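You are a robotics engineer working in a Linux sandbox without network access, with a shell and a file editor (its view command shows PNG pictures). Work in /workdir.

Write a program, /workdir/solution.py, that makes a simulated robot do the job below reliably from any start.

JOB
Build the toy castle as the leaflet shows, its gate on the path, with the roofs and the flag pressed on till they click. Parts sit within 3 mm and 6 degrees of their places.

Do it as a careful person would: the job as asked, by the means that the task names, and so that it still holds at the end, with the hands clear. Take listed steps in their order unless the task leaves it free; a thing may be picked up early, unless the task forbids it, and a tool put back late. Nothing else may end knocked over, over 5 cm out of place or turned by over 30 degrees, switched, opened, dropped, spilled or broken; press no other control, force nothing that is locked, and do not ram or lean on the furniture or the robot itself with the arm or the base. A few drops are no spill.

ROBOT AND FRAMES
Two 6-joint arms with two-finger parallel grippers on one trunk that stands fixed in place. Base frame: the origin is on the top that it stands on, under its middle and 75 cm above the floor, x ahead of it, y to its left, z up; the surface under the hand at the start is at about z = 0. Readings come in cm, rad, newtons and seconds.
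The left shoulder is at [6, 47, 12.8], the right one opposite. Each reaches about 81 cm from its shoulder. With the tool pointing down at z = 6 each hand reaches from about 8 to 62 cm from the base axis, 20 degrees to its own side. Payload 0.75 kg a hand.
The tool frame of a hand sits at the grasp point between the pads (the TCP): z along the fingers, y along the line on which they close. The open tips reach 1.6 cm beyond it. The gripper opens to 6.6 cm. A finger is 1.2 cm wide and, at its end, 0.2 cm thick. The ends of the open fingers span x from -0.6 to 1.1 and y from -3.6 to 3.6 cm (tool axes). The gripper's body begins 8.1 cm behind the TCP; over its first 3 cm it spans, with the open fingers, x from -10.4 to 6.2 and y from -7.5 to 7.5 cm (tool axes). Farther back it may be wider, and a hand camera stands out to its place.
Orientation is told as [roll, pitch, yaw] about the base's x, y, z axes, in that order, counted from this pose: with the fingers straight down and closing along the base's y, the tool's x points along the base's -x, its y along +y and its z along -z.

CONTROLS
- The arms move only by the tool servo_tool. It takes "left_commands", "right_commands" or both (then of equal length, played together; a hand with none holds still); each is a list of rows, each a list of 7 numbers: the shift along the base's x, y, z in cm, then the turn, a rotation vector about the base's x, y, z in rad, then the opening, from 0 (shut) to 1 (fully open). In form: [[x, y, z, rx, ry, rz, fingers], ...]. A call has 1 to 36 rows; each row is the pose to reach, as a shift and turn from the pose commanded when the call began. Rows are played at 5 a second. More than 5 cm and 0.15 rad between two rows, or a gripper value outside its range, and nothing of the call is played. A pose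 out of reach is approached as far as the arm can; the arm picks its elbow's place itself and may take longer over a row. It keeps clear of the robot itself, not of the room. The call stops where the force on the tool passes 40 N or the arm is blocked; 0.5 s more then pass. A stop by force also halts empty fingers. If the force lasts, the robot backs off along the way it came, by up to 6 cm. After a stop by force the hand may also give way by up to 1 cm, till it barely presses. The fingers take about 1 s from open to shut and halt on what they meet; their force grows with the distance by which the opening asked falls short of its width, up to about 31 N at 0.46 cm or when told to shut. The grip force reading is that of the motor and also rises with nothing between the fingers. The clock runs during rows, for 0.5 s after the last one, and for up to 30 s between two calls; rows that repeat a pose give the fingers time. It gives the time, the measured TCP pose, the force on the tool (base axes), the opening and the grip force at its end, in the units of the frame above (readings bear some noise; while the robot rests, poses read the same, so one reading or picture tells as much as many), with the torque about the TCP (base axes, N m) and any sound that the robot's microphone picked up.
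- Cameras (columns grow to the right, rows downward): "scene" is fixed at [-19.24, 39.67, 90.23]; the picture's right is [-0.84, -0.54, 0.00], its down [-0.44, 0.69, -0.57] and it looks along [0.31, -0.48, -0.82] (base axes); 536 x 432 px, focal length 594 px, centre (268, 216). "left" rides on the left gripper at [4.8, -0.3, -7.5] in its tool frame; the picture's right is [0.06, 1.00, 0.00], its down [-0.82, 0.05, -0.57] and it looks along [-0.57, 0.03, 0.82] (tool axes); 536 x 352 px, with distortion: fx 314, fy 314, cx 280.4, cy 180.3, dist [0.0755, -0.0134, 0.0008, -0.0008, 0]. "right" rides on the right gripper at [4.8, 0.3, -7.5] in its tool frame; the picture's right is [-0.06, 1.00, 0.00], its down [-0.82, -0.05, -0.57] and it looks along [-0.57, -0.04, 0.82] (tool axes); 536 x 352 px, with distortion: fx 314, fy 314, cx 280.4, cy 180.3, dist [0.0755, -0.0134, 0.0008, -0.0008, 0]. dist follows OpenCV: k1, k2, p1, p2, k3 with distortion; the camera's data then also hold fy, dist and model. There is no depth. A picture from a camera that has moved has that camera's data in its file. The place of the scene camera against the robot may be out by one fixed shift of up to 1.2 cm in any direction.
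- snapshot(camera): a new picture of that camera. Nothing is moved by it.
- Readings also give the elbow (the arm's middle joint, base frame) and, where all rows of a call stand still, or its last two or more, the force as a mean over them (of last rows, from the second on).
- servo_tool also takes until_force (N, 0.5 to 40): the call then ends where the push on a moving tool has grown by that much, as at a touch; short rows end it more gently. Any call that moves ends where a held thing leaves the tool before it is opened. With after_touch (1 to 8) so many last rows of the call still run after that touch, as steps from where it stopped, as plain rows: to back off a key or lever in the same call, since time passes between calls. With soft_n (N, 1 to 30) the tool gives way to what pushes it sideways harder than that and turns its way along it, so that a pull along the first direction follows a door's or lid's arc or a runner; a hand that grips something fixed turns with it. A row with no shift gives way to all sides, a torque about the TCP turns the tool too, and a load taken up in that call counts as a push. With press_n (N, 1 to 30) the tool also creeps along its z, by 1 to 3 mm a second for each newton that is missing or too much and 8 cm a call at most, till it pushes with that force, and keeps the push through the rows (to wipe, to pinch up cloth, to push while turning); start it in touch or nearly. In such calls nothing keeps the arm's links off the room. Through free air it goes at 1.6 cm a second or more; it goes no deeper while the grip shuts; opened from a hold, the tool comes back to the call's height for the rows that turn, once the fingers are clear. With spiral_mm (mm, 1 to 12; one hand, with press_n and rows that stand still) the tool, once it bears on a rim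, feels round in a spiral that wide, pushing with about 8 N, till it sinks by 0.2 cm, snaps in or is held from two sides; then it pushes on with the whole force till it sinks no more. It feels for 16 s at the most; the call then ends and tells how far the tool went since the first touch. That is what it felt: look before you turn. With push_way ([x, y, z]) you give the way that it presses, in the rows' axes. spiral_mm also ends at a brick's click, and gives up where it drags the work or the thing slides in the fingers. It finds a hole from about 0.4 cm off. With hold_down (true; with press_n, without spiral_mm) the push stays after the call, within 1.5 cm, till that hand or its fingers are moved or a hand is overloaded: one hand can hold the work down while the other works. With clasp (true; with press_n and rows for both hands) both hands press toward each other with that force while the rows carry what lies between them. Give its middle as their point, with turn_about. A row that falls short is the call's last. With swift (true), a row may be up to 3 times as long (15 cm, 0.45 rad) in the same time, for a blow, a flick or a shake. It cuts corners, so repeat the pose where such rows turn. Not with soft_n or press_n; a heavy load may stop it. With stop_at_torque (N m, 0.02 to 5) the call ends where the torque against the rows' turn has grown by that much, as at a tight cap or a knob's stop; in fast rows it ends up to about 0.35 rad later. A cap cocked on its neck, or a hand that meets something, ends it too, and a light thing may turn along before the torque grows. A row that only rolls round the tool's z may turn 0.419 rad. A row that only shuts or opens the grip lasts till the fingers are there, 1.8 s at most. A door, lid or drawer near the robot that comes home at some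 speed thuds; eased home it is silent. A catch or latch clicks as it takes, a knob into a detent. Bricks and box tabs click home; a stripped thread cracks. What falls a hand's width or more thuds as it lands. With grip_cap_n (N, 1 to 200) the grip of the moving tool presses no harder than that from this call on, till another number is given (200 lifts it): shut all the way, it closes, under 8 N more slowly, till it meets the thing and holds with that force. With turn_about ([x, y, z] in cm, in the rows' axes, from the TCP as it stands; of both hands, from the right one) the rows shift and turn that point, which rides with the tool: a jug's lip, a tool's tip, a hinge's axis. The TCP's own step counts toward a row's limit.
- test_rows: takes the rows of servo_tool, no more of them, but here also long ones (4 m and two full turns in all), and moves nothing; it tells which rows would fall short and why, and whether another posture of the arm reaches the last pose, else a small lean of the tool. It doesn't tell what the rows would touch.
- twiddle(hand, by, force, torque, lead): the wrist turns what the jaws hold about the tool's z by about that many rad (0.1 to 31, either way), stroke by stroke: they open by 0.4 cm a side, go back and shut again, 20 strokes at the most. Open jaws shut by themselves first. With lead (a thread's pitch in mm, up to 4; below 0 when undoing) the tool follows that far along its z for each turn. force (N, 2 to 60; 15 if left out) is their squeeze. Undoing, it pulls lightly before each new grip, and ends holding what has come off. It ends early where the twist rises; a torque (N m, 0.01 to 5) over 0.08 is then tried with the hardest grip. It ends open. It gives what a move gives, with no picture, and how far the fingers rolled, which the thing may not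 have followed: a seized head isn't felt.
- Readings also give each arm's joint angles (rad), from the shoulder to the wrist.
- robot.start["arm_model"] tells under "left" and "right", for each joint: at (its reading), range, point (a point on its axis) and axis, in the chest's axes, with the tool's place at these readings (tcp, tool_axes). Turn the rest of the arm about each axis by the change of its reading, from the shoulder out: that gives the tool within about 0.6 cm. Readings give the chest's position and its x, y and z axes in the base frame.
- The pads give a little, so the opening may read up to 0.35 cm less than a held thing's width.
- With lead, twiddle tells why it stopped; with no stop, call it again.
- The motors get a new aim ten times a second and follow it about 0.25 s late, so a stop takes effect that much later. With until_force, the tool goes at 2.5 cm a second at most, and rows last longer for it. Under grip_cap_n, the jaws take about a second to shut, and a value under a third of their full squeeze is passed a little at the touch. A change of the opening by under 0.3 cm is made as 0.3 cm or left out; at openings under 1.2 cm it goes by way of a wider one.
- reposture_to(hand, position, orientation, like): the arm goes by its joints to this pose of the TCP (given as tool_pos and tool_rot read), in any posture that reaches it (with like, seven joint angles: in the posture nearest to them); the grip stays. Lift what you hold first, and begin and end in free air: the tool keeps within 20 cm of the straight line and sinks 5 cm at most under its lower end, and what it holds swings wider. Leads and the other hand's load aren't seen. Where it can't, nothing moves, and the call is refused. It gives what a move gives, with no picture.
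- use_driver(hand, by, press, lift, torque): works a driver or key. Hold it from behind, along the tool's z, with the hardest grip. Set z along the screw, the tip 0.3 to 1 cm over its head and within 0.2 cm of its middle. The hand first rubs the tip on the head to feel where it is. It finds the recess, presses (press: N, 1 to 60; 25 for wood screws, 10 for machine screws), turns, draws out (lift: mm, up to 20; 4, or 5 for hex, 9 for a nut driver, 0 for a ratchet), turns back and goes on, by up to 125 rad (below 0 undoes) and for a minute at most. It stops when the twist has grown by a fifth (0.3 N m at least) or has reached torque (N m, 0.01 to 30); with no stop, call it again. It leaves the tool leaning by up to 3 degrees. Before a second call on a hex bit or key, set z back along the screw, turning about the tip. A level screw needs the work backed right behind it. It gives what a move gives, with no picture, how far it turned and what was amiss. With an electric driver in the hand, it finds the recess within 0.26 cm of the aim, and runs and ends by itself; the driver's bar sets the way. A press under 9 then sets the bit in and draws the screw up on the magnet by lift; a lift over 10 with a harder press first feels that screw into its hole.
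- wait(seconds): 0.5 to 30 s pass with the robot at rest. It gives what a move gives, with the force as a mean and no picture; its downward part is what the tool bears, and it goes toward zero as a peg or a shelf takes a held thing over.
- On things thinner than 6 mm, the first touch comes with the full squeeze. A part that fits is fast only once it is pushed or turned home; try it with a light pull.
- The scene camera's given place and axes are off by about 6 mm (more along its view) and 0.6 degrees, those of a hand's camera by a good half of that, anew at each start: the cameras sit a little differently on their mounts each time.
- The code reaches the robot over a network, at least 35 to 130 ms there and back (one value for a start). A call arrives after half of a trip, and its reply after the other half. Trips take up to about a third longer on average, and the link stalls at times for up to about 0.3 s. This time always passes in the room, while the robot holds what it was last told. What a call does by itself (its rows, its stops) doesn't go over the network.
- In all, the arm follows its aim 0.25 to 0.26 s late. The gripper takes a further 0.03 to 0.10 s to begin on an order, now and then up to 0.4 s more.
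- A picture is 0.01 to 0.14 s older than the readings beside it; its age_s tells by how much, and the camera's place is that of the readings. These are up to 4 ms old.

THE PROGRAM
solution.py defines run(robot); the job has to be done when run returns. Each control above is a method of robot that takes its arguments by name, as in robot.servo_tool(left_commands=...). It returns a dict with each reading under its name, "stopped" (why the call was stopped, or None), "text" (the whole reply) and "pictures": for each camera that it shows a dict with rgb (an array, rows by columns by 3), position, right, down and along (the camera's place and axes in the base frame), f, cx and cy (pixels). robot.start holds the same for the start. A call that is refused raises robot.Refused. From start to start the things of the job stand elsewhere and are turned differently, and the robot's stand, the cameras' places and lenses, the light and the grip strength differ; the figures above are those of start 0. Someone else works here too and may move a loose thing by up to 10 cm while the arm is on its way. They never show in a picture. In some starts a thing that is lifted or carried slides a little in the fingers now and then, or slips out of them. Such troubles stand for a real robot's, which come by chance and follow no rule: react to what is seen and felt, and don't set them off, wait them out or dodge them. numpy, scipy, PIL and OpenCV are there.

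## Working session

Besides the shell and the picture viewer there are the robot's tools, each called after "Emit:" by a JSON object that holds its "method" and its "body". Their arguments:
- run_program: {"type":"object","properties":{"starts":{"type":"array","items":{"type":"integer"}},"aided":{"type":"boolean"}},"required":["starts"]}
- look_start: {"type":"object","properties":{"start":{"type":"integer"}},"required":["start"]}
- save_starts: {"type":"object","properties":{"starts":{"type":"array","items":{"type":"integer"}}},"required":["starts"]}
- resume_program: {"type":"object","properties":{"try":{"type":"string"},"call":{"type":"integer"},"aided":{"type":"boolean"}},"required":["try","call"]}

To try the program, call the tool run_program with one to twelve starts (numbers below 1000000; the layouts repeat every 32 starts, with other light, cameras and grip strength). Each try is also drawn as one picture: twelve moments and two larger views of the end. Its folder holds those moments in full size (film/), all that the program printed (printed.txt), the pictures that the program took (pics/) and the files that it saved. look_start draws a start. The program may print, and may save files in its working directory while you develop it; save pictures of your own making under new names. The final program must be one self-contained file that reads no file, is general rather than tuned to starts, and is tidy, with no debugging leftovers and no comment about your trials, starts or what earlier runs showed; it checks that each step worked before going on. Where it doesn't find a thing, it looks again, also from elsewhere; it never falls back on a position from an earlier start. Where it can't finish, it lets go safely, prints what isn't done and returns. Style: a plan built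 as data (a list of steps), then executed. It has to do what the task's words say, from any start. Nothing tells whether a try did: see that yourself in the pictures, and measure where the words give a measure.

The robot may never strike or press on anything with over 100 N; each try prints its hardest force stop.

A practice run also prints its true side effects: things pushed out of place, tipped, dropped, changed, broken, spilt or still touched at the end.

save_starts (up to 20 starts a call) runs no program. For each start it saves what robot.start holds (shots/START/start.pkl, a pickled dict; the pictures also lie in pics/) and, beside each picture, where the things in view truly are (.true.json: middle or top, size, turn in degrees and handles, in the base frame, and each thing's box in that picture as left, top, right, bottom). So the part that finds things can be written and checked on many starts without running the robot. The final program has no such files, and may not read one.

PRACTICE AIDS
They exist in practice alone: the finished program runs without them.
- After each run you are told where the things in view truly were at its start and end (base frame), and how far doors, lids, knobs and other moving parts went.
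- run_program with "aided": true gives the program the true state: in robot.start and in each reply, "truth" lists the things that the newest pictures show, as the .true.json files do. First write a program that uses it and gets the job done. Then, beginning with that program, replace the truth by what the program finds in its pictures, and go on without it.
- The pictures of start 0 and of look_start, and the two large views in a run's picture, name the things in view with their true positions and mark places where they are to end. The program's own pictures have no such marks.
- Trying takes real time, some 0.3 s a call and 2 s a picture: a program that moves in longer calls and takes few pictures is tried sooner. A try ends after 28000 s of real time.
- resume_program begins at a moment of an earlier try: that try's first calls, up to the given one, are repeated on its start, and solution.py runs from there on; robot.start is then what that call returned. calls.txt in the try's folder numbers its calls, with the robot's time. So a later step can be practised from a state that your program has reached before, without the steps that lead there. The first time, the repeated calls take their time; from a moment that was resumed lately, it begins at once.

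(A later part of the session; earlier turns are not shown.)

View /workdir/view/a.png

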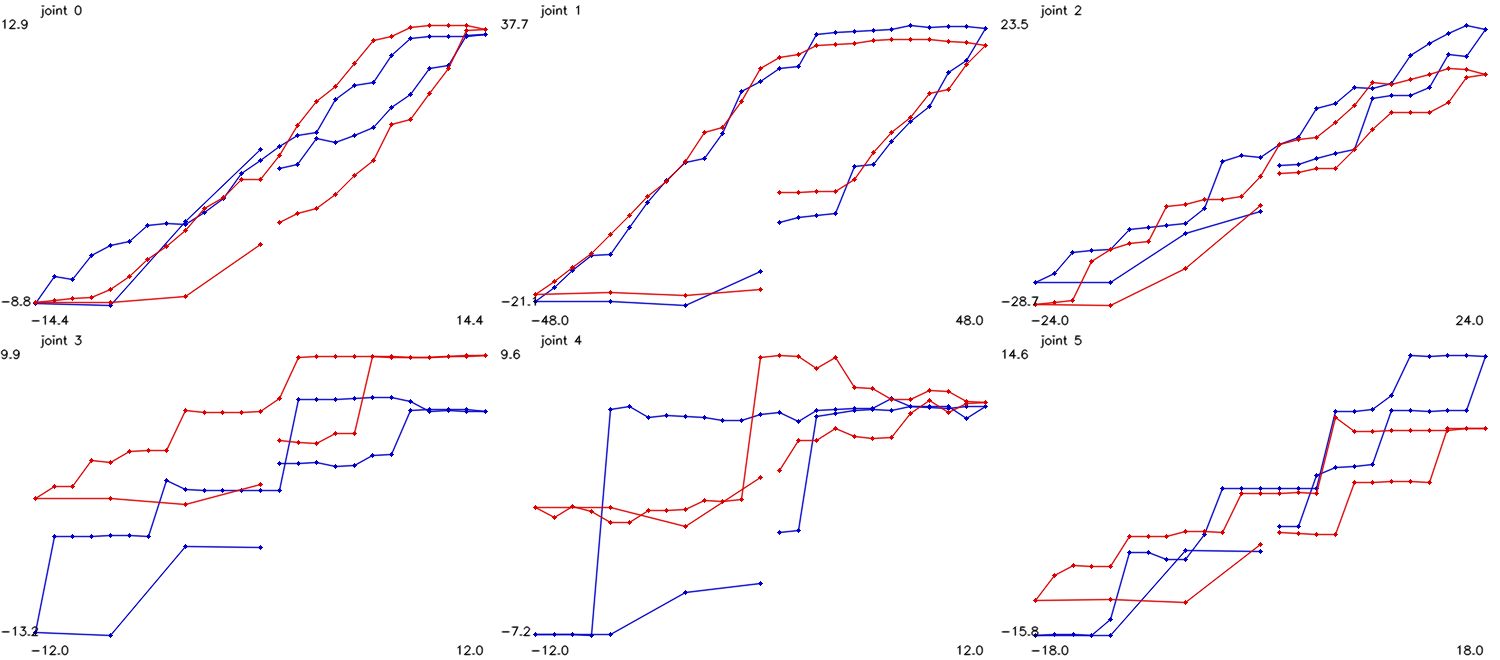

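```bash
cd /workdir; ls -la . src dev; wc -l src/*; cat src/00_head.py src/10_geometry.py
```

```text
.:
total 108
drwxr-xr-x 10 agent agent  4096 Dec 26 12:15 .
drwxr-xr-x 22 root  root   4096 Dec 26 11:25 ..
drwxr-xr-x  2 agent agent  4096 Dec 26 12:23 __pycache__
drwxr-xr-x  2 agent agent  4096 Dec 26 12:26 dev
drwxr-xr-x  2 agent agent  4096 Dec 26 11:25 pics
drwxr-xr-x 17 agent agent  4096 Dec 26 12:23 runs
drwxr-xr-x 42 agent agent  4096 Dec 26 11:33 shots
-rw-r--r--  1 agent agent 61447 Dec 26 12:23 solution.py
drwxr-xr-x  2 agent agent  4096 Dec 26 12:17 src
drwxr-xr-x  3 agent agent  4096 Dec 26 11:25 start0
drwxr-xr-x  2 agent agent  4096 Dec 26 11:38 view

dev:
total 160092
drwxr-xr-x  2 agent agent     4096 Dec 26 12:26 .
drwxr-xr-x 10 agent agent     4096 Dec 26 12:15 ..
-rw-r--r--  1 agent agent     4135 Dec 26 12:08 C.pkl
-rw-r--r--  1 agent agent      241 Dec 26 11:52 base.py
-rw-r--r--  1 agent agent    23083 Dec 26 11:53 basefits.pkl
-rw-r--r--  1 agent agent    89408 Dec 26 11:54 cal.pkl
-rw-r--r--  1 agent agent     2586 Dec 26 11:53 dims.py
-rw-r--r--  1 agent agent     1410 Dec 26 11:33 ex1.py
-rw-r--r--  1 agent agent     2716 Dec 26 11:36 ex2.py
-rw-r--r--  1 agent agent     1438 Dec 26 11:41 ex3.py
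-rw-r--r--  1 agent agent     1569 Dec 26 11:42 ex4.py
-rw-r--r--  1 agent agent     1813 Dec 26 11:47 ex5.py
-rw-r--r--  1 agent agent     2089 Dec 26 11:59 ex6.py
-rw-r--r--  1 agent agent      876 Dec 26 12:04 ex7.py
-rw-r--r--  1 agent agent     1214 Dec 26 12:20 ex8.py
-rw-r--r--  1 agent agent      554 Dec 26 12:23 ex9.py
-rw-r--r--  1 agent agent     6596 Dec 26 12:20 exbase.py
-rw-r--r--  1 agent agent  9075409 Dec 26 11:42 fingers0.pkl
-rw-r--r--  1 agent agent     5609 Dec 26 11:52 fit0.py
-rw-r--r--  1 agent agent      638 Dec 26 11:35 grid.py
-rw-r--r--  1 agent agent 42270245 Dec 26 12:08 grip_views.pkl
-rw-r--r--  1 agent agent     1088 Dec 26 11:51 hy.py
-rw-r--r--  1 agent agent     3107 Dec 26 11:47 kin.py
-rw-r--r--  1 agent agent      533 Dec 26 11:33 lay.py
-rw-r--r--  1 agent agent      232 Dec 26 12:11 lib.py
-rwxr-xr-x  1 agent agent      118 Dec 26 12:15 mk.sh
-rw-r--r--  1 agent agent      664 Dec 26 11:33 mont.py
-rw-r--r--  1 agent agent 13665127 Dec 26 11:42 parts0.pkl
-rw-r--r--  1 agent agent      773 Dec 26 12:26 plot.py
-rw-r--r--  1 agent agent      712 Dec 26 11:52 t1.py
-rw-r--r--  1 agent agent      918 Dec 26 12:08 t10.py
-rw-r--r--  1 agent agent     1217 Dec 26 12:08 t11.py
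-rw-r--r--  1 agent agent     2727 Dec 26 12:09 t12.py
-rw-r--r--  1 agent agent     1438 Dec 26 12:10 t13.py
-rw-r--r--  1 agent agent     2307 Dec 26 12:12 t14.py
-rw-r--r--  1 agent agent     1000 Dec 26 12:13 t15.py
-rw-r--r--  1 agent agent     2435 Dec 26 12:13 t16.py
-rw-r--r--  1 agent agent     2851 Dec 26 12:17 t17.py
-rw-r--r--  1 agent agent      618 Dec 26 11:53 t2.py
-rw-r--r--  1 agent agent     1250 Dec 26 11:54 t3.py
-rw-r--r--  1 agent agent     2431 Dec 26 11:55 t4.py
-rw-r--r--  1 agent agent     1288 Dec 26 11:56 t5.py
-rw-r--r--  1 agent agent      885 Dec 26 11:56 t6.py
-rw-r--r--  1 agent agent     2451 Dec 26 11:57 t7.py
-rw-r--r--  1 agent agent      989 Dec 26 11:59 t8.py
-rw-r--r--  1 agent agent      426 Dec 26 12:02 t9.py
-rw-r--r--  1 agent agent     1739 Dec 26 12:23 util.py
-rw-r--r--  1 agent agent 98615807 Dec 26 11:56 views.pkl

src:
total 76
drwxr-xr-x  2 agent agent  4096 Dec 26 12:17 .
drwxr-xr-x 10 agent agent  4096 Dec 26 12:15 ..
-rw-r--r--  1 agent agent   537 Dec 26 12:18 00_head.py
-rw-r--r--  1 agent agent  8497 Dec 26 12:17 10_geometry.py
-rw-r--r--  1 agent agent  6247 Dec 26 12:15 20_shapes.py
-rw-r--r--  1 agent agent  3924 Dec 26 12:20 30_chain.py
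-rw-r--r--  1 agent agent  2936 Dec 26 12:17 35_body.py
-rw-r--r--  1 agent agent  6542 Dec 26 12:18 40_arm.py
-rw-r--r--  1 agent agent 10841 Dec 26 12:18 50_view.py
-rw-r--r--  1 agent agent  1691 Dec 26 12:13 55_calibration.py
-rw-r--r--  1 agent agent  8066 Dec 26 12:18 60_room.py
-rw-r--r--  1 agent agent  3277 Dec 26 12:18 65_parts.py
   20 src/00_head.py
  239 src/10_geometry.py
  114 src/20_shapes.py
   73 src/30_chain.py
   55 src/35_body.py
  143 src/40_arm.py
  216 src/50_view.py
   43 src/55_calibration.py
  165 src/60_room.py
   75 src/65_parts.py
 1143 total
"""Builds the toy castle of the leaflet with a two-armed robot.

Lengths are in cm and angles in rad. A pose is a 4 x 4 matrix.
"""
import itertools
from dataclasses import dataclass, field
from functools import cached_property

import cv2
import numpy as np
from scipy.linalg import block_diag
from scipy.optimize import least_squares
from scipy.sparse.csgraph import dijkstra
from scipy.spatial import ConvexHull, cKDTree
from scipy.spatial.transform import Rotation

cv2.setNumThreads(1)
PI = np.pi
DEG = PI / 180
X, Y, Z = np.eye(3)


# ---------------------------------------------------------------- poses

def unit(v):
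    v = np.asarray(v, float)
    return v / (np.linalg.norm(v, axis=-1, keepdims=True) + 1e-12)


def cross(a, b):
    a, b = np.asarray(a, float), np.asarray(b, float)
    return a[..., [1, 2, 0]] * b[..., [2, 0, 1]] - a[..., [2, 0, 1]] * b[..., [1, 2, 0]]


def wrap(angle, period=2 * PI):
    return (angle + period / 2) % period - period / 2


def pose(position=(0, 0, 0), turn=(0, 0, 0)):
    """The pose with this position and rotation vector."""
    T = np.eye(4)
    T[:3, :3] = cv2.Rodrigues(np.array(turn, float))[0]
    T[:3, 3] = position
    return T


def frame(position, x, y, z):
    T = np.eye(4)
    T[:3] = np.column_stack([x, y, z, position])
    return T


def squared(T):
    """The pose with its axes made exactly square."""
    u, _, v = np.linalg.svd(T[:3, :3])
    return frame(T[:3, 3], *(u @ v).T)


def placed(x=0.0, y=0.0, z=0.0, yaw=0.0):
    return pose((x, y, z), (0, 0, yaw))


def inv(T):
    out = np.eye(4)
    out[:3, :3] = T[:3, :3].T
    out[:3, 3] = -T[:3, :3].T @ T[:3, 3]
    return out


def apply(T, points):
    return np.asarray(points, float) @ T[:3, :3].T + T[:3, 3]


def rotvec(R):
    sine = np.array([R[2, 1] - R[1, 2], R[0, 2] - R[2, 0], R[1, 0] - R[0, 1]]) / 2
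    cosine = (R[0, 0] + R[1, 1] + R[2, 2] - 1) / 2
    if cosine < -0.9:
        return Rotation.from_matrix(R[:3, :3]).as_rotvec()
    length = np.sqrt(sine @ sine) + 1e-15
    return sine * np.arctan2(length, cosine) / length


def twist(T):
    """Position and rotation vector of a pose, as six numbers."""
    return np.concatenate([T[:3, 3], rotvec(T)])


def untwist(six):
    return pose(six[:3], six[3:])


def shifted(T, by):
    out = T.copy()
    out[..., :3, 3] += by
    return out


def gap(A, B):
    """Distance and angle between two poses."""
    six = twist(inv(A) @ B)
    return np.linalg.norm(six[:3]), np.linalg.norm(six[3:])


def yaw_of(T):
    return np.arctan2(T[1, 0], T[0, 0])


def skew(v):
    return np.array([[0, -v[2], v[1]], [v[2], 0, -v[0]], [-v[1], v[0], 0]])


def adjoint(T):
    """Carries a small motion, told in the frame T, over to the frame in which T is told."""
    out = np.zeros((6, 6))
    out[:3, :3] = out[3:, 3:] = T[:3, :3]
    out[:3, 3:] = skew(T[:3, 3]) @ T[:3, :3]
    return out


class Node:
    """A frame that rides on another one, or stands in the room."""

    def __init__(self, local, parent=None):
        self.local, self.parent = local, parent

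    @property
    def pose(self):
        return self.local if self.parent is None else self.parent.pose @ self.local

    def put(self, T, parent=None):
        self.local, self.parent = T if parent is None else inv(parent.pose) @ T, parent

    def lineage(self):
        return [self] + ([] if self.parent is None else self.parent.lineage())


# ---------------------------------------------------------------- solids

def box(x0, x1, y0, y1, z0, z1):
    return np.array(list(itertools.product((x0, x1), (y0, y1), (z0, z1))), float)


def prism(outline, z0, z1):
    return np.array([(x, y, z) for x, y in outline for z in (z0, z1)], float)


def plate(outline, y0, y1):
    return np.array([(x, y, z) for x, z in outline for y in (y0, y1)], float)


def ring(radius, z, sides, start=0.0):
    angles = start + np.arange(sides) * 2 * PI / sides
    return np.column_stack([radius * np.cos(angles), radius * np.sin(angles), np.full(sides, z)])


def hexagon(half_width, z, start=0.0):
    return ring(half_width / np.cos(PI / 6), z, 6, start)


def planes_of(corners):
    """The faces of the convex hull, as rows (a, b, c, d) with ax + by + cz + d < 0 inside."""
    faces = []
    for face in ConvexHull(corners).equations:
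        if not any(np.abs(face - other).max() < 1e-5 for other in faces):
            faces.append(face)
    return np.array(faces)


def clipped(corners, normal, limit):
    """The part of a convex solid with normal . p <= limit."""
    height = corners @ np.asarray(normal, float) - limit
    kept = [p for p, h in zip(corners, height) if h <= 1e-9]
    for i, j in itertools.combinations(range(len(corners)), 2):
        if height[i] * height[j] < -1e-12:
            kept.append(corners[i] + (corners[j] - corners[i]) * height[i] / (height[i] - height[j]))
    kept = np.unique(np.round(kept, 9), axis=0)
    return kept[ConvexHull(kept).vertices]


class Solid:
    """A union of convex pieces, each given by its corners."""

    def __init__(self, pieces):
        self.pieces = [np.asarray(piece, float) for piece in pieces]
        self.faces = [planes_of(piece) for piece in self.pieces]
        self.planes = np.vstack(self.faces)
        self.first = np.cumsum([0] + [len(f) for f in self.faces[:-1]])
        self.corners = np.vstack(self.pieces)
        self.low, self.high = self.corners.min(0), self.corners.max(0)
        self.middle = (self.low + self.high) / 2
        self.radius = np.linalg.norm(self.corners - self.middle, axis=1).max()

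    def distance(self, points):
        """A lower bound of each point's distance, negative inside."""
        height = points @ self.planes[:, :3].T + self.planes[:, 3]
        return np.maximum.reduceat(height, self.first, axis=1).min(axis=1)

    def hides(self, eye, points, grown=-0.015):
        """Tells for each point whether the solid, grown by so much, lies between it and the eye."""
        hidden = np.zeros(len(points), bool)
        rays = points - eye
        along = np.clip(rays @ (self.middle - eye) / (rays ** 2).sum(1), 0, 1)
        near = np.linalg.norm(eye + along[:, None] * rays - self.middle, axis=1) < self.radius + 0.3
        if near.any():
            slope = rays[near] @ self.planes[:, :3].T
            slope[np.abs(slope) < 1e-9] = 1e-9
            t = (grown - self.planes[:, :3] @ eye - self.planes[:, 3]) / slope
            enter = np.maximum.reduceat(np.where(slope < 0, t, 0.0), self.first, axis=1)
            leave = np.minimum.reduceat(np.where(slope > 0, t, 1.0), self.first, axis=1)
            hidden[near] = (np.maximum(enter, 0) < np.minimum(leave, 1)).any(axis=1)
        return hidden

    def creases(self, spacing):
        """Points along the outer edges: rows of position, direction and the two faces' normals."""
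        rows = []
        for piece, faces in zip(self.pieces, self.faces):
            on = np.abs(piece @ faces[:, :3].T + faces[:, 3]) < 1e-5
            for i, j in itertools.combinations(range(len(faces)), 2):
                ends = piece[on[:, i] & on[:, j]]
                if len(ends) >= 2:
                    way = unit(cross(faces[i, :3], faces[j, :3]))
                    a, b = ends[np.argmin(ends @ way)], ends[np.argmax(ends @ way)]
                    rows += [np.r_[p, way, faces[i, :3], faces[j, :3]] for p in along_line(a, b, spacing)]
        rows = np.array(rows)
        point, way, one, other = np.split(rows, 4, axis=1)
        beside = [0.01 * one - 0.01 * cross(one, way), 0.01 * other + 0.01 * cross(other, way),
                  0.01 * (one + other)]
        beside += [0.01 * one + 0.01 * cross(one, way), 0.01 * other - 0.01 * cross(other, way)]
        free = np.all([self.distance(point + step) > 0 for step in beside], axis=0)
        return rows[free]

    def skin(self, spacing):
        """Points spread over the surface, for telling collisions."""
        points = [self.corners]
        for piece in self.pieces:
            for a, b, c in piece[ConvexHull(piece).simplices]:
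                n = int(np.ceil(max(np.linalg.norm(a - b), np.linalg.norm(b - c), np.linalg.norm(c - a)) / spacing))
                i, j = np.triu_indices(n + 1)
                points.append(a + np.outer(i, b - a) / n + np.outer(n - j, c - a) / n)
        points = np.vstack(points)
        points = points[self.distance(points) > -0.01]
        return points[np.sort(np.unique(np.round(points / (0.7 * spacing)), axis=0, return_index=True)[1])]


class Cloud:
    """Points on a moving solid that are to stay so much farther from things than is asked."""

    def __init__(self, points, extra=0.0):
        self.points, self.extra = points, extra
        self.middle = (points.min(0) + points.max(0)) / 2
        self.radius = np.linalg.norm(points - self.middle, axis=1).max()


def along_line(a, b, spacing):
    length = np.linalg.norm(b - a)
    if length < 0.21:
        return np.zeros((0, 3))
    n = max(1, int(round(length / spacing)))
    return a + np.outer((np.arange(n) + 0.5) / n, b - a)
```

```bash
cd /workdir; cat src/20_shapes.py src/30_chain.py src/35_body.py
```

```text
# ---------------------------------------------------------------- the toy's parts
# Each part has its origin in the middle of its foot and z up, as it stands in the castle.

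class Shape:
    """What a kind of thing looks like: its solid and points along the edges that a camera sees."""

    def __init__(self, colour, pieces, painted=(), spacing=0.4, bulk=None):
        self.colour = colour
        self.solid = Solid(pieces)
        self.bulk = Solid(bulk or [self.solid.corners[ConvexHull(self.solid.corners).vertices]])
        rows = self.solid.creases(spacing)
        twins = [j for i, j in cKDTree(rows[:, :3]).query_pairs(0.75 * spacing)
                 if abs(rows[i, 3:6] @ rows[j, 3:6]) > 0.999
                 and np.linalg.norm(cross(rows[i, :3] - rows[j, :3], rows[i, 3:6])) < 0.01]
        rows = np.delete(rows, twins, axis=0)
        self.painted = np.zeros(len(rows), bool)
        for outline, normal in painted:
            for a, b in zip(outline, np.roll(outline, 1, axis=0)):
                points = along_line(a, b, spacing)
                rows = np.vstack([rows] + [np.r_[p, unit(b - a), normal, normal] for p in points])
        self.painted = np.arange(len(rows)) >= len(self.painted)
        self.points, self.ways, self.one, self.other = np.split(rows, 4, axis=1)
        self.rounded = ((self.one * self.other).sum(1) > 0.9) & ~self.painted

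    @cached_property
    def cloud(self):
        return Cloud(self.bulk.skin(0.8))


def tower_shape(height, windows, half=2.2, groove=0.35, depth=0.6, mouth=0.05, foot=0.2, inset=0.02, ww=0.345, wh=1.12, wp=0.45):
    """A hexagonal tower; its two grooves lie 30 degrees to either side of x."""
    body = np.vstack([hexagon(half, foot), hexagon(half, height)])
    sides = []
    for angle in (-PI / 6, PI / 6):
        out, across = placed(yaw=angle)[:3, :2].T
        sides.append([[(out, half - depth)]] + [
            [(-s * across, -groove), (out - s * across, half - groove - mouth)] for s in (-1, 1)])
    pieces = [np.vstack([hexagon(half - inset, 0), hexagon(half - inset, foot)])]
    for a, b in ((0, 0), (0, 2), (1, 0), (1, 1), (2, 1), (2, 2)):
        piece = body
        for normal, limit in sides[0][a] + sides[1][b]:
            piece = clipped(piece, normal, limit)
        pieces.append(piece)
    painted = []
    for angle, sill in itertools.product(np.arange(90, 271, 60) * DEG, windows):
        outline = [(half, y, sill + z) for y, z in ((-ww, 0), (ww, 0), (ww, wh), (0, wh + wp), (-ww, wh))]
        painted.append((apply(placed(yaw=angle), outline), placed(yaw=angle)[:3, 0]))
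    return Shape("grey", pieces, painted)


def base_shape(span=13.0, rim=3.2, socket=2.275, top=1.33, floor=0.5, pw=1.5, p0=-6.8, p1=-0.8, pz=0.06):
    """The green plate; the path leaves it toward -y."""
    middles = ring(span / np.sqrt(3), 0, 3, PI / 2)
    outline = np.vstack([hexagon(rim, 0, PI / 2) + middle for middle in middles])[:, :2]
    outline = outline[ConvexHull(outline).vertices]
    pieces = [prism(outline, 0, top), prism(outline, 0, floor)]
    for middle in middles:
        pieces[0] = clipped(pieces[0], unit(middle), np.linalg.norm(middle) - 1.2 * socket)
        corner = clipped(prism(outline, 0, top), -unit(middle), -3.0)
        pieces += [clipped(corner, -out, -out @ middle - socket) for out in ring(1, 0, 6)]
    path = np.array([(-pw, p0, top), (pw, p0, top), (pw, p1, top), (-pw, p1, top)])
    return Shape("green", pieces, [(path + (0, 0, pz), (0, 0, 1))], spacing=0.6)


def wall_shape(half=4.8, thick=0.3, body=4.5, top=5.3, merlon=0.485, pitch=1.7):
    pieces = [box(-half, half, -thick, thick, 0, body)]
    pieces += [box(k * pitch - merlon, k * pitch + merlon, -thick, thick, 0, top) for k in range(-2, 3)]
    return Shape("tan", pieces)


def gate_shape(half=4.8, thick=0.3, body=4.5, top=5.3, m0=2.915, m1=3.885, wide=2.5, deep=0.8, high=5.8,
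               slot=1.75, gap=0.21, arch=1.3, spring=2.62):
    pieces = []
    for s in (-1, 1):
        pieces += [box(s * wide, s * half, -thick, thick, 0, body), box(s * m0, s * m1, -thick, thick, 0, top),
                   box(s * slot, s * wide, -deep, deep, 0, high), box(s * arch, s * wide, -deep, -gap, 0, high),
                   box(s * arch, s * wide, gap, deep, 0, high)]
        angles = np.linspace(0, PI, 7)
        bow = np.column_stack([arch * np.cos(angles), spring + arch * np.sin(angles)])
        pieces += [plate([a, b, (a[0], high), (b[0], high)], s * gap, s * deep) for a, b in zip(bow, bow[1:])]
    bulk = [box(-half, half, -thick, thick, 0, top), box(-wide, wide, -deep, deep, 0, high)]
    return Shape("tan", pieces, bulk=bulk)


def portcullis_shape(half=1.7, thick=0.15, high=7.4):
    return Shape("black", [box(-half, half, -thick, thick, 0, high)], spacing=0.3)


def roof_shape(colour, half=2.6, skirt=0.9, top=4.9, crown=0.01, pin=0.0, pin_top=4.9):
    pieces = [np.vstack([hexagon(half, 0), hexagon(half, skirt), hexagon(crown, top)])]
    if pin:
        pieces.append(np.vstack([ring(pin, top, 16), ring(pin, pin_top, 16)]))
    return Shape(colour, pieces)


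def flag_shape(cup=0.64, cup_top=1.1, neck=1.45, pole=0.24, high=5.2, f0=3.1, f1=5.03, reach=2.93, tip=4.03, thick=0.04):
    """The pennant points along x."""
    pieces = [np.vstack([ring(cup, 0, 16), ring(cup, cup_top, 16), ring(pole, neck, 16)]),
              np.vstack([ring(pole, neck, 16), ring(pole, high, 16), ring(0.08, high + 0.2, 16)]),
              plate([(0, f0), (reach, tip), (0, f1)], -thick, thick)]
    return Shape("yellow", pieces, spacing=0.26, bulk=pieces)


def board_shape(hx=10.1, hy=7.5, top=0.9, high=2.1, rows=5.0, mid=-3.8, y0=0.0, jaw=3.05, jw=0.65, gap=0.375, thick=0.7,
                px=6.3, py=4.0, pw=1.55, pgap=0.2, pthick=0.75, phigh=2.3):
    """The stand in which the walls and the portcullis wait."""
    pieces = [box(-hx, hx, -hy, hy, 0, top)]
    for s in (-1, 1):
        for k, x in itertools.product((-1, 0, 1), (mid - jaw, mid + jaw)):
            pieces.append(box(x - jw, x + jw, y0 + k * rows + s * gap, y0 + k * rows + s * (gap + thick), top, high))
        pieces.append(box(px - pw, px + pw, py + s * pgap, py + s * (pgap + pthick), top, phigh))
    return Shape("brown", pieces, spacing=0.6, bulk=pieces)


# ---------------------------------------------------------------- an arm's joints

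def spin(axis, angle, reach=0.0):
    """Poses that turn about y or z by these angles and then go so far along the new z."""
    T = np.zeros(np.shape(angle) + (4, 4))
    T[..., range(4), range(4)] = 1
    i, j = {"y": (2, 0), "z": (0, 1)}[axis]
    T[..., i, i] = T[..., j, j] = np.cos(angle)
    T[..., j, i], T[..., i, j] = np.sin(angle), -np.sin(angle)
    T[..., :3, 3] = reach * T[..., :3, 2]
    return T


class Chain:
    """Waist, shoulder, elbow, forearm roll, wrist pitch and wrist roll, as the motors read them."""

    def __init__(self, start, side):
        model = start["arm_model"][side]
        points = np.array(model["point"])
        upper, fore = points[3] - points[1], points[5] - points[3]
        self.root = squared(frame(start["chest position"], *start["chest axes"])) @ pose(points[1])
        self.upper, self.fore = np.linalg.norm(upper), np.linalg.norm(fore)
        self.hand = np.linalg.norm(model["tcp"] - points[5])
        self.bend = np.arctan2(upper[:2] @ unit(fore[:2]), upper[2]) - model["at"][1]
        self.inward = 1 if side == "right" else -1
        self.signs = np.array([self.inward, 1, 1, self.inward, 1, self.inward])

    def links(self, q):
        """The frames at the shoulder, the elbow, the wrist (before and after its pitch) and the tool."""
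        shoulder = self.root @ spin("z", q[..., 0])
        elbow = shoulder @ spin("y", q[..., 1] + self.bend, self.upper)
        wrist = elbow @ spin("y", q[..., 2] - self.bend, self.fore) @ spin("z", q[..., 3])
        hand = wrist @ spin("y", q[..., 4])
        return shoulder, elbow, wrist, hand, hand @ spin("z", q[..., 5], self.hand)

    def tool(self, q):
        return self.links(q)[-1]

    def joints(self, T):
        """The joint angles for these poses of the tool; not a number where it is out of reach."""
        T = inv(self.root) @ T
        x, y, z = np.moveaxis(T[..., :3, 3] - self.hand * T[..., :3, 2], -1, 0)
        cos = (x * x + y * y + z * z - self.upper ** 2 - self.fore ** 2) / (2 * self.upper * self.fore)
        elbow = np.arccos(np.where(np.abs(cos) < 1, cos, np.nan))
        lift = np.arctan2(np.hypot(x, y), z) - np.arctan2(self.fore * np.sin(elbow), self.upper + self.fore * cos)
        waist = np.arctan2(y, x)
        R = np.swapaxes(spin("z", waist) @ spin("y", lift + elbow), -1, -2) @ T
        return np.stack([waist, lift - self.bend, elbow + self.bend, np.arctan2(R[..., 1, 2], R[..., 0, 2]),
                         np.arccos(np.clip(R[..., 2, 2], -1, 1)), np.arctan2(R[..., 2, 1], -R[..., 2, 0])], axis=-1)

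    def jacobian(self, q):
        """How the tool moves, in its own axes, with each joint."""
        shoulder, elbow, wrist, hand, tool = inv(self.tool(q)) @ np.array(self.links(q))
        axes = np.array([shoulder[:3, 2], shoulder[:3, 1], elbow[:3, 1], wrist[:3, 2], wrist[:3, 1], tool[:3, 2]])
        points = np.array([shoulder, shoulder, elbow, wrist, wrist, tool])[:, :3, 3]
        return np.hstack([cross(points, axes), axes]).T

    def room(self, q):
        """How far the joint that is nearest to a limit still has to go; below 0 beyond it."""
        own = q * self.signs
        out = self.upper * np.sin(q[..., 1] + self.bend) + self.fore * np.sin(q[..., 1] + q[..., 2])
        room = np.minimum((own - JOINTS_LOW).min(axis=-1), (JOINTS_HIGH - own).min(axis=-1))
        bracket = 10.4 * -np.cos(q[..., 5]) + 2.6 * np.abs(np.sin(q[..., 5]))
        bracket = 6.0 * np.sin(q[..., 4]) + np.maximum(bracket, 0) * np.minimum(np.cos(q[..., 4]), 0) - 4.2
        bracket = np.where(q[..., 4] > PI / 2, bracket / 10, 1.0)
        return np.nan_to_num(np.min([room, (out - WRIST_NEAREST) / 25, bracket], axis=0), nan=-1.0)


JOINTS_LOW = np.array([-1.3, -1.7, 0.55, -2.6, 0.25, -3.0])
JOINTS_HIGH = np.array([1.32, 1.17, 2.9, 2.6, 2.13, 3.0])
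WRIST_NEAREST = 14.5


# ---------------------------------------------------------------- the robot's body

PAD = np.array([0.25, 0.0, 0.0])


def finger_shape(sign):
    """A finger with its inner face at y = 0, from sections of (z, half width, inner y, outer y)."""
    cuts = [box(PAD[0] - half, PAD[0] + half, sign * inner, sign * outer, z, z) for z, half, inner, outer in (
        (1.63, 0.52, 0.05, 0.27), (-2.4, 1.55, 0.35, 1.8), (-4.3, 2.5, 0.5, 2.5), (-5.6, 2.75, 0.55, 2.6),
        (-7.0, 2.0, 0.5, 2.5))]
    return Solid([np.vstack(pair) for pair in zip(cuts, cuts[1:])])


FINGERS = {sign: finger_shape(sign) for sign in (-1, 1)}
HAND = Solid([box(-2.3, 2.7, -7.5, 7.5, -9.8, -7.0), box(-4.3, 2.7, -2.4, 2.4, -16.0, -9.0),
              box(-10.4, -4.0, -2.6, 2.6, -14.0, -8.1), box(3.7, 6.2, -1.4, 1.4, -8.8, -6.3),
              prism(ring(3.8, 0, 8)[:, :2], -23.0, -13.0)])
FOREARM = Solid([prism(ring(3.8, 0, 8)[:, :2], -33.0, 2.0)])
UPPER_ARM = Solid([prism(ring(5.5, 0, 8)[:, :2], -32.0, 3.0)])
TURRET = Solid([prism(ring(8.0, 0, 12)[:, :2], -12.8, 3.0), prism(ring(11.0, 0, 12)[:, :2], -12.8, -11.6)])
FINGER_CLOUDS = [(sign, Cloud(Solid([piece]).skin(spacing), extra)) for sign in (-1, 1)
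                 for piece, spacing, extra in zip(FINGERS[sign].pieces, (0.45, 0.9, 1.2, 1.2), (0, 0.2, 0.3, 0.4))]
HAND_CLOUDS = [Cloud(Solid([piece]).skin(1.8), 0.8) for piece in HAND.pieces]
FOREARM_CLOUD = Cloud(FOREARM.skin(4.0), 1.5)


def gripper(width):
    """The solids of a hand with their poses in the tool's frame."""
    return [(FINGERS[sign], pose((0, sign * width / 2, 0))) for sign in (-1, 1)] + [(HAND, np.eye(4))]


def hand_clouds(tools, widths):
    fingers = {sign: shifted(tools, tools[:, :3, 1] * np.reshape(widths, (-1, 1)) * sign / 2) for sign in (-1, 1)}
    return [(cloud, fingers[sign]) for sign, cloud in FINGER_CLOUDS] + [(cloud, tools) for cloud in HAND_CLOUDS]


def clearance(movers, obstacles, enough):
    """For each of the poses that the moving clouds take, how far they are from the obstacles, up to enough."""
    middles = np.array([poses[:, :3, :3] @ cloud.middle + poses[:, :3, 3] for cloud, poses in movers])
    reach = np.array([[cloud.radius + cloud.extra + enough] for cloud, _ in movers])
    least = np.full(middles.shape[1], float(enough))
    for solid, T in obstacles:
        back = inv(T)
        near = solid.distance(apply(back, middles.reshape(-1, 3))).reshape(middles.shape[:2]) < reach
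        for k in np.flatnonzero(near.any(axis=1)):
            cloud, poses = movers[k]
            which = near[k] & (least > -0.3)
            if which.any():
                there = back @ poses[which]
                points = cloud.points @ np.swapaxes(there[:, :3, :3], 1, 2) + there[:, None, :3, 3]
                apart = solid.distance(points.reshape(-1, 3)).reshape(len(there), -1).min(axis=1)
                least[which] = np.minimum(least[which], apart - cloud.extra)
    return least
```

```bash
cd /workdir; cat src/40_arm.py src/55_calibration.py
```

```text
# ---------------------------------------------------------------- an arm

TOOL_DOWN = np.diag([-1.0, 1.0, -1.0])
WIDEST = 6.6


class Trouble(Exception):
    """A step did not go as planned."""


class Arm:
    """Moves one arm and knows where its hand truly is."""

    def __init__(self, robot, side):
        self.robot, self.side = robot, side
        self.chain = Chain(robot.start, side)
        self.offsets = np.zeros(6)
        self.bias, self.slack, self.way = np.zeros(6), np.ones(6), np.zeros(6)
        self.opening, self.held = 1.0, None
        self.note(robot.start)
        self.mount = inv(self.chain.tool(self.q)) @ camera_pose(robot.start["pictures"][side])
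        self.eye, self.lens = self.mount, Lens(robot.start["pictures"][side])
        self.aim = self.chain.tool(self.q + self.lag(self.q, 0))

    # -- where it is

    def note(self, reply):
        """Takes in the readings of a reply."""
        self.reply = reply
        self.width, self.force = reply[f"{self.side}_width"], np.array(reply[f"{self.side}_wrist_force"])
        turn = Rotation.from_euler("xyz", reply[f"{self.side}_tool_rot"]).as_matrix() @ TOOL_DOWN
        read = frame(reply[f"{self.side}_tool_pos"], *turn.T)
        q = np.delete(reply[f"{self.side}_joint angles"], 2) * self.chain.signs
        weights = np.array([0.1] * 3 + [1.0] * 3)
        rows = np.vstack([self.chain.jacobian(q) * weights[:, None], np.eye(6)])
        off = np.r_[twist(inv(self.chain.tool(q)) @ read) * weights, np.zeros(6)]
        self.stand(q + np.linalg.lstsq(rows, off, rcond=None)[0])

    def stand(self, q):
        self.q, self.hand = q, Node(self.tool(q))
        if self.held:
            self.held.parent = self.hand

    def tool(self, q):
        return self.chain.tool(q + self.offsets)

    def joints(self, T):
        return self.chain.joints(T) - self.offsets

    def solids(self):
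        """The arm's solids with their poses."""
        shoulder, elbow, wrist, _, tool = self.chain.links(self.q + self.offsets)
        return [(TURRET, shoulder), (UPPER_ARM, elbow), (FOREARM, wrist)] + [
            (solid, tool @ T) for solid, T in gripper(self.width)]

    # -- moving

    def lag(self, q, way):
        """How far the command has to lead each joint against weight and friction when it goes that way."""
        shoulder, elbow, wrist, _, tool = self.chain.links(q)
        weight = apply(tool, (-1, 0, -11))
        lever = [cross(weight - T[:3, 3], (0, 0, -1)) @ T[:3, axis] for T, axis in (
            (shoulder, 2), (shoulder, 1), (elbow, 1), (wrist, 2), (wrist, 1), (tool, 2))]
        friction = np.array([3.2, 8 + 0.2 * abs(lever[1]), 7.5, 2.0, 2.5, 3.3]) * self.slack
        return (friction * way - np.array([0, 0.52, 0.12, 1.0, 0.4, 0]) * lever) / 1000 + self.bias

    def send(self, aims, **options):
        """Plays these commanded poses; tells whether all of them were played."""
        for first in range(0, len(aims), 36):
            part = aims[first:first + 36]
            rows = [[*(T[:3, 3] - self.aim[:3, 3]), *rotvec(T[:3, :3] @ self.aim[:3, :3].T), self.opening]
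                    for T in part]
            self.note(self.robot.servo_tool(**{f"{self.side}_commands": np.round(rows, 5).tolist()}, **options))
            self.aim = part[-1]
            if self.reply["stopped"] or any("out of reach" in key for key in self.reply):
                self.aim = self.chain.tool(self.q + self.lag(self.q, 0))
                return False
        return True

    def follow(self, path, stride=4.0, rest=1, **options):
        """Goes through these joint angles, by at most so many cm a row."""
        aims, at, last = [], self.q, self.chain.joints(self.aim)
        if not np.abs(last - at).max() < 0.3:
            last = at
        for q in path:
            self.way = np.clip((q - at) / 0.0015, -1, 1)
            ahead = q + self.lag(q, self.way)
            for count in itertools.count(1):
                poses = self.chain.tool(np.linspace(last, ahead, count + 1))
                steps = np.array([gap(A, B) for A, B in zip([(aims or [self.aim])[-1], *poses[1:]], poses[1:])])
                if (steps.max(0) < (stride, 0.14)).all() or count > 80:
                    break
            aims, at, last = aims + list(poses[1:]), q, ahead
        return self.send(aims + aims[-1:] * rest, **options)

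    def line(self, T, spacing=2.0):
        """The joint angles along the straight way from where the tool is to this pose."""
        here = self.hand.pose
        turn, shift = rotvec(inv(here) @ T), T[:3, 3] - here[:3, 3]
        count = 1 + int(max(np.linalg.norm(shift) / spacing, np.linalg.norm(turn) / 0.1))
        return self.joints(np.array([shifted(here @ pose(turn=turn * k / count), shift * k / count)
                                     for k in range(1, count + 1)]))

    def slide(self, T, stride=1.5, **options):
        path = self.line(T)
        if self.chain.room(path).min() < -0.04:
            raise Trouble("the way is out of reach")
        return self.follow(path, stride, **options)

    def nudge(self, T, **options):
        """Makes a short move and learns from where it ends."""
        want, before = self.joints(T), self.way
        if not self.slide(T, **options):
            return False
        short = np.clip(want - self.q, -0.02, 0.02)
        turned = (before * self.way < 0.5) & (np.abs(self.way) == 1)
        friction = self.lag(want, 1) - self.lag(want, 0)
        self.slack = np.clip(self.slack * (1 + 0.4 * turned * short * self.way / friction), 0.3, 2.2)
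        self.bias = self.bias + np.where(turned, 0.4, 0.8) * short
        return True

    def settle(self, T, point=PAD, within=0.06, tries=6):
        """Brings the tool to this pose until this point of it is right, the height aside."""
        for _ in range(tries):
            off = apply(self.hand.pose, point) - apply(T, point)
            if np.linalg.norm(off * (1, 1, 0.25)) < within and gap(self.hand.pose, T)[1] < 0.004 + within / 10:
                return True
            self.nudge(T)
        return False

    def jaws(self, width):
        self.opening = float(np.clip(width / WIDEST, 0, 1))
        self.send([self.aim] * 3)

    def look(self, others=()):
        """A new picture of the hand's camera."""
        picture = self.robot.snapshot(camera=self.side)["pictures"][self.side]
        q = self.chain.joints(camera_pose(picture) @ inv(self.mount))
        if np.abs(q - self.q).max() < 0.05:
            self.stand(q)
        return View(picture, self, others)


# ---------------------------------------------------------------- calibration

JOINT_SPREAD, EYE_SPREAD = [0.04] * 6, [0.3, 0.3, 0.5] + [0.006] * 3
STANCE = trust(0.025, 0.002)


@dataclass
class Sighting:
    """Where a camera saw the base, and how well."""
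    arm: object
    q: np.ndarray
    seen: np.ndarray
    weight: np.ndarray


def calibrate(arms, base, sightings):
    """Finds the joints' zeros, the cameras' mounts and the base's pose that agree best with the sightings."""
    spread = np.array([5.0, 5.0, 0.3] + (JOINT_SPREAD + EYE_SPREAD) * len(arms))
    first = placed(*base.local[:2, 3], 0, yaw_of(base.local))
    scales = []
    for s in sightings:
        carry = adjoint(inv(s.arm.eye @ s.seen))
        scales.append(np.linalg.inv(np.linalg.cholesky(np.linalg.inv(s.weight) + carry @ np.linalg.inv(STANCE) @ carry.T)))

    def misfits(x):
        values = x * spread
        base.local = first @ placed(values[0], values[1], 0, values[2])
        for arm, own in zip(arms, values[3:].reshape(len(arms), -1)):
            arm.offsets, arm.eye = own[:6], arm.mount @ untwist(own[6:])
        back = inv(base.local)
        return np.array([scale @ twist(back @ s.arm.tool(s.q) @ s.arm.eye @ s.seen) for s, scale in zip(sightings, scales)])

    def residuals(x):
        off = misfits(x)
        return np.r_[(off / (1 + (off ** 2).sum(1, keepdims=True) / 40) ** 0.4).ravel(), x]

    now = np.r_[0, 0, 0, np.ravel([np.r_[a.offsets, twist(inv(a.mount) @ a.eye)] for a in arms])]
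    off = misfits(least_squares(residuals, now / spread, method="lm", max_nfev=12 * len(spread)).x)
    for arm in arms:
        arm.stand(arm.q)
    return np.linalg.norm(off, axis=1)
```

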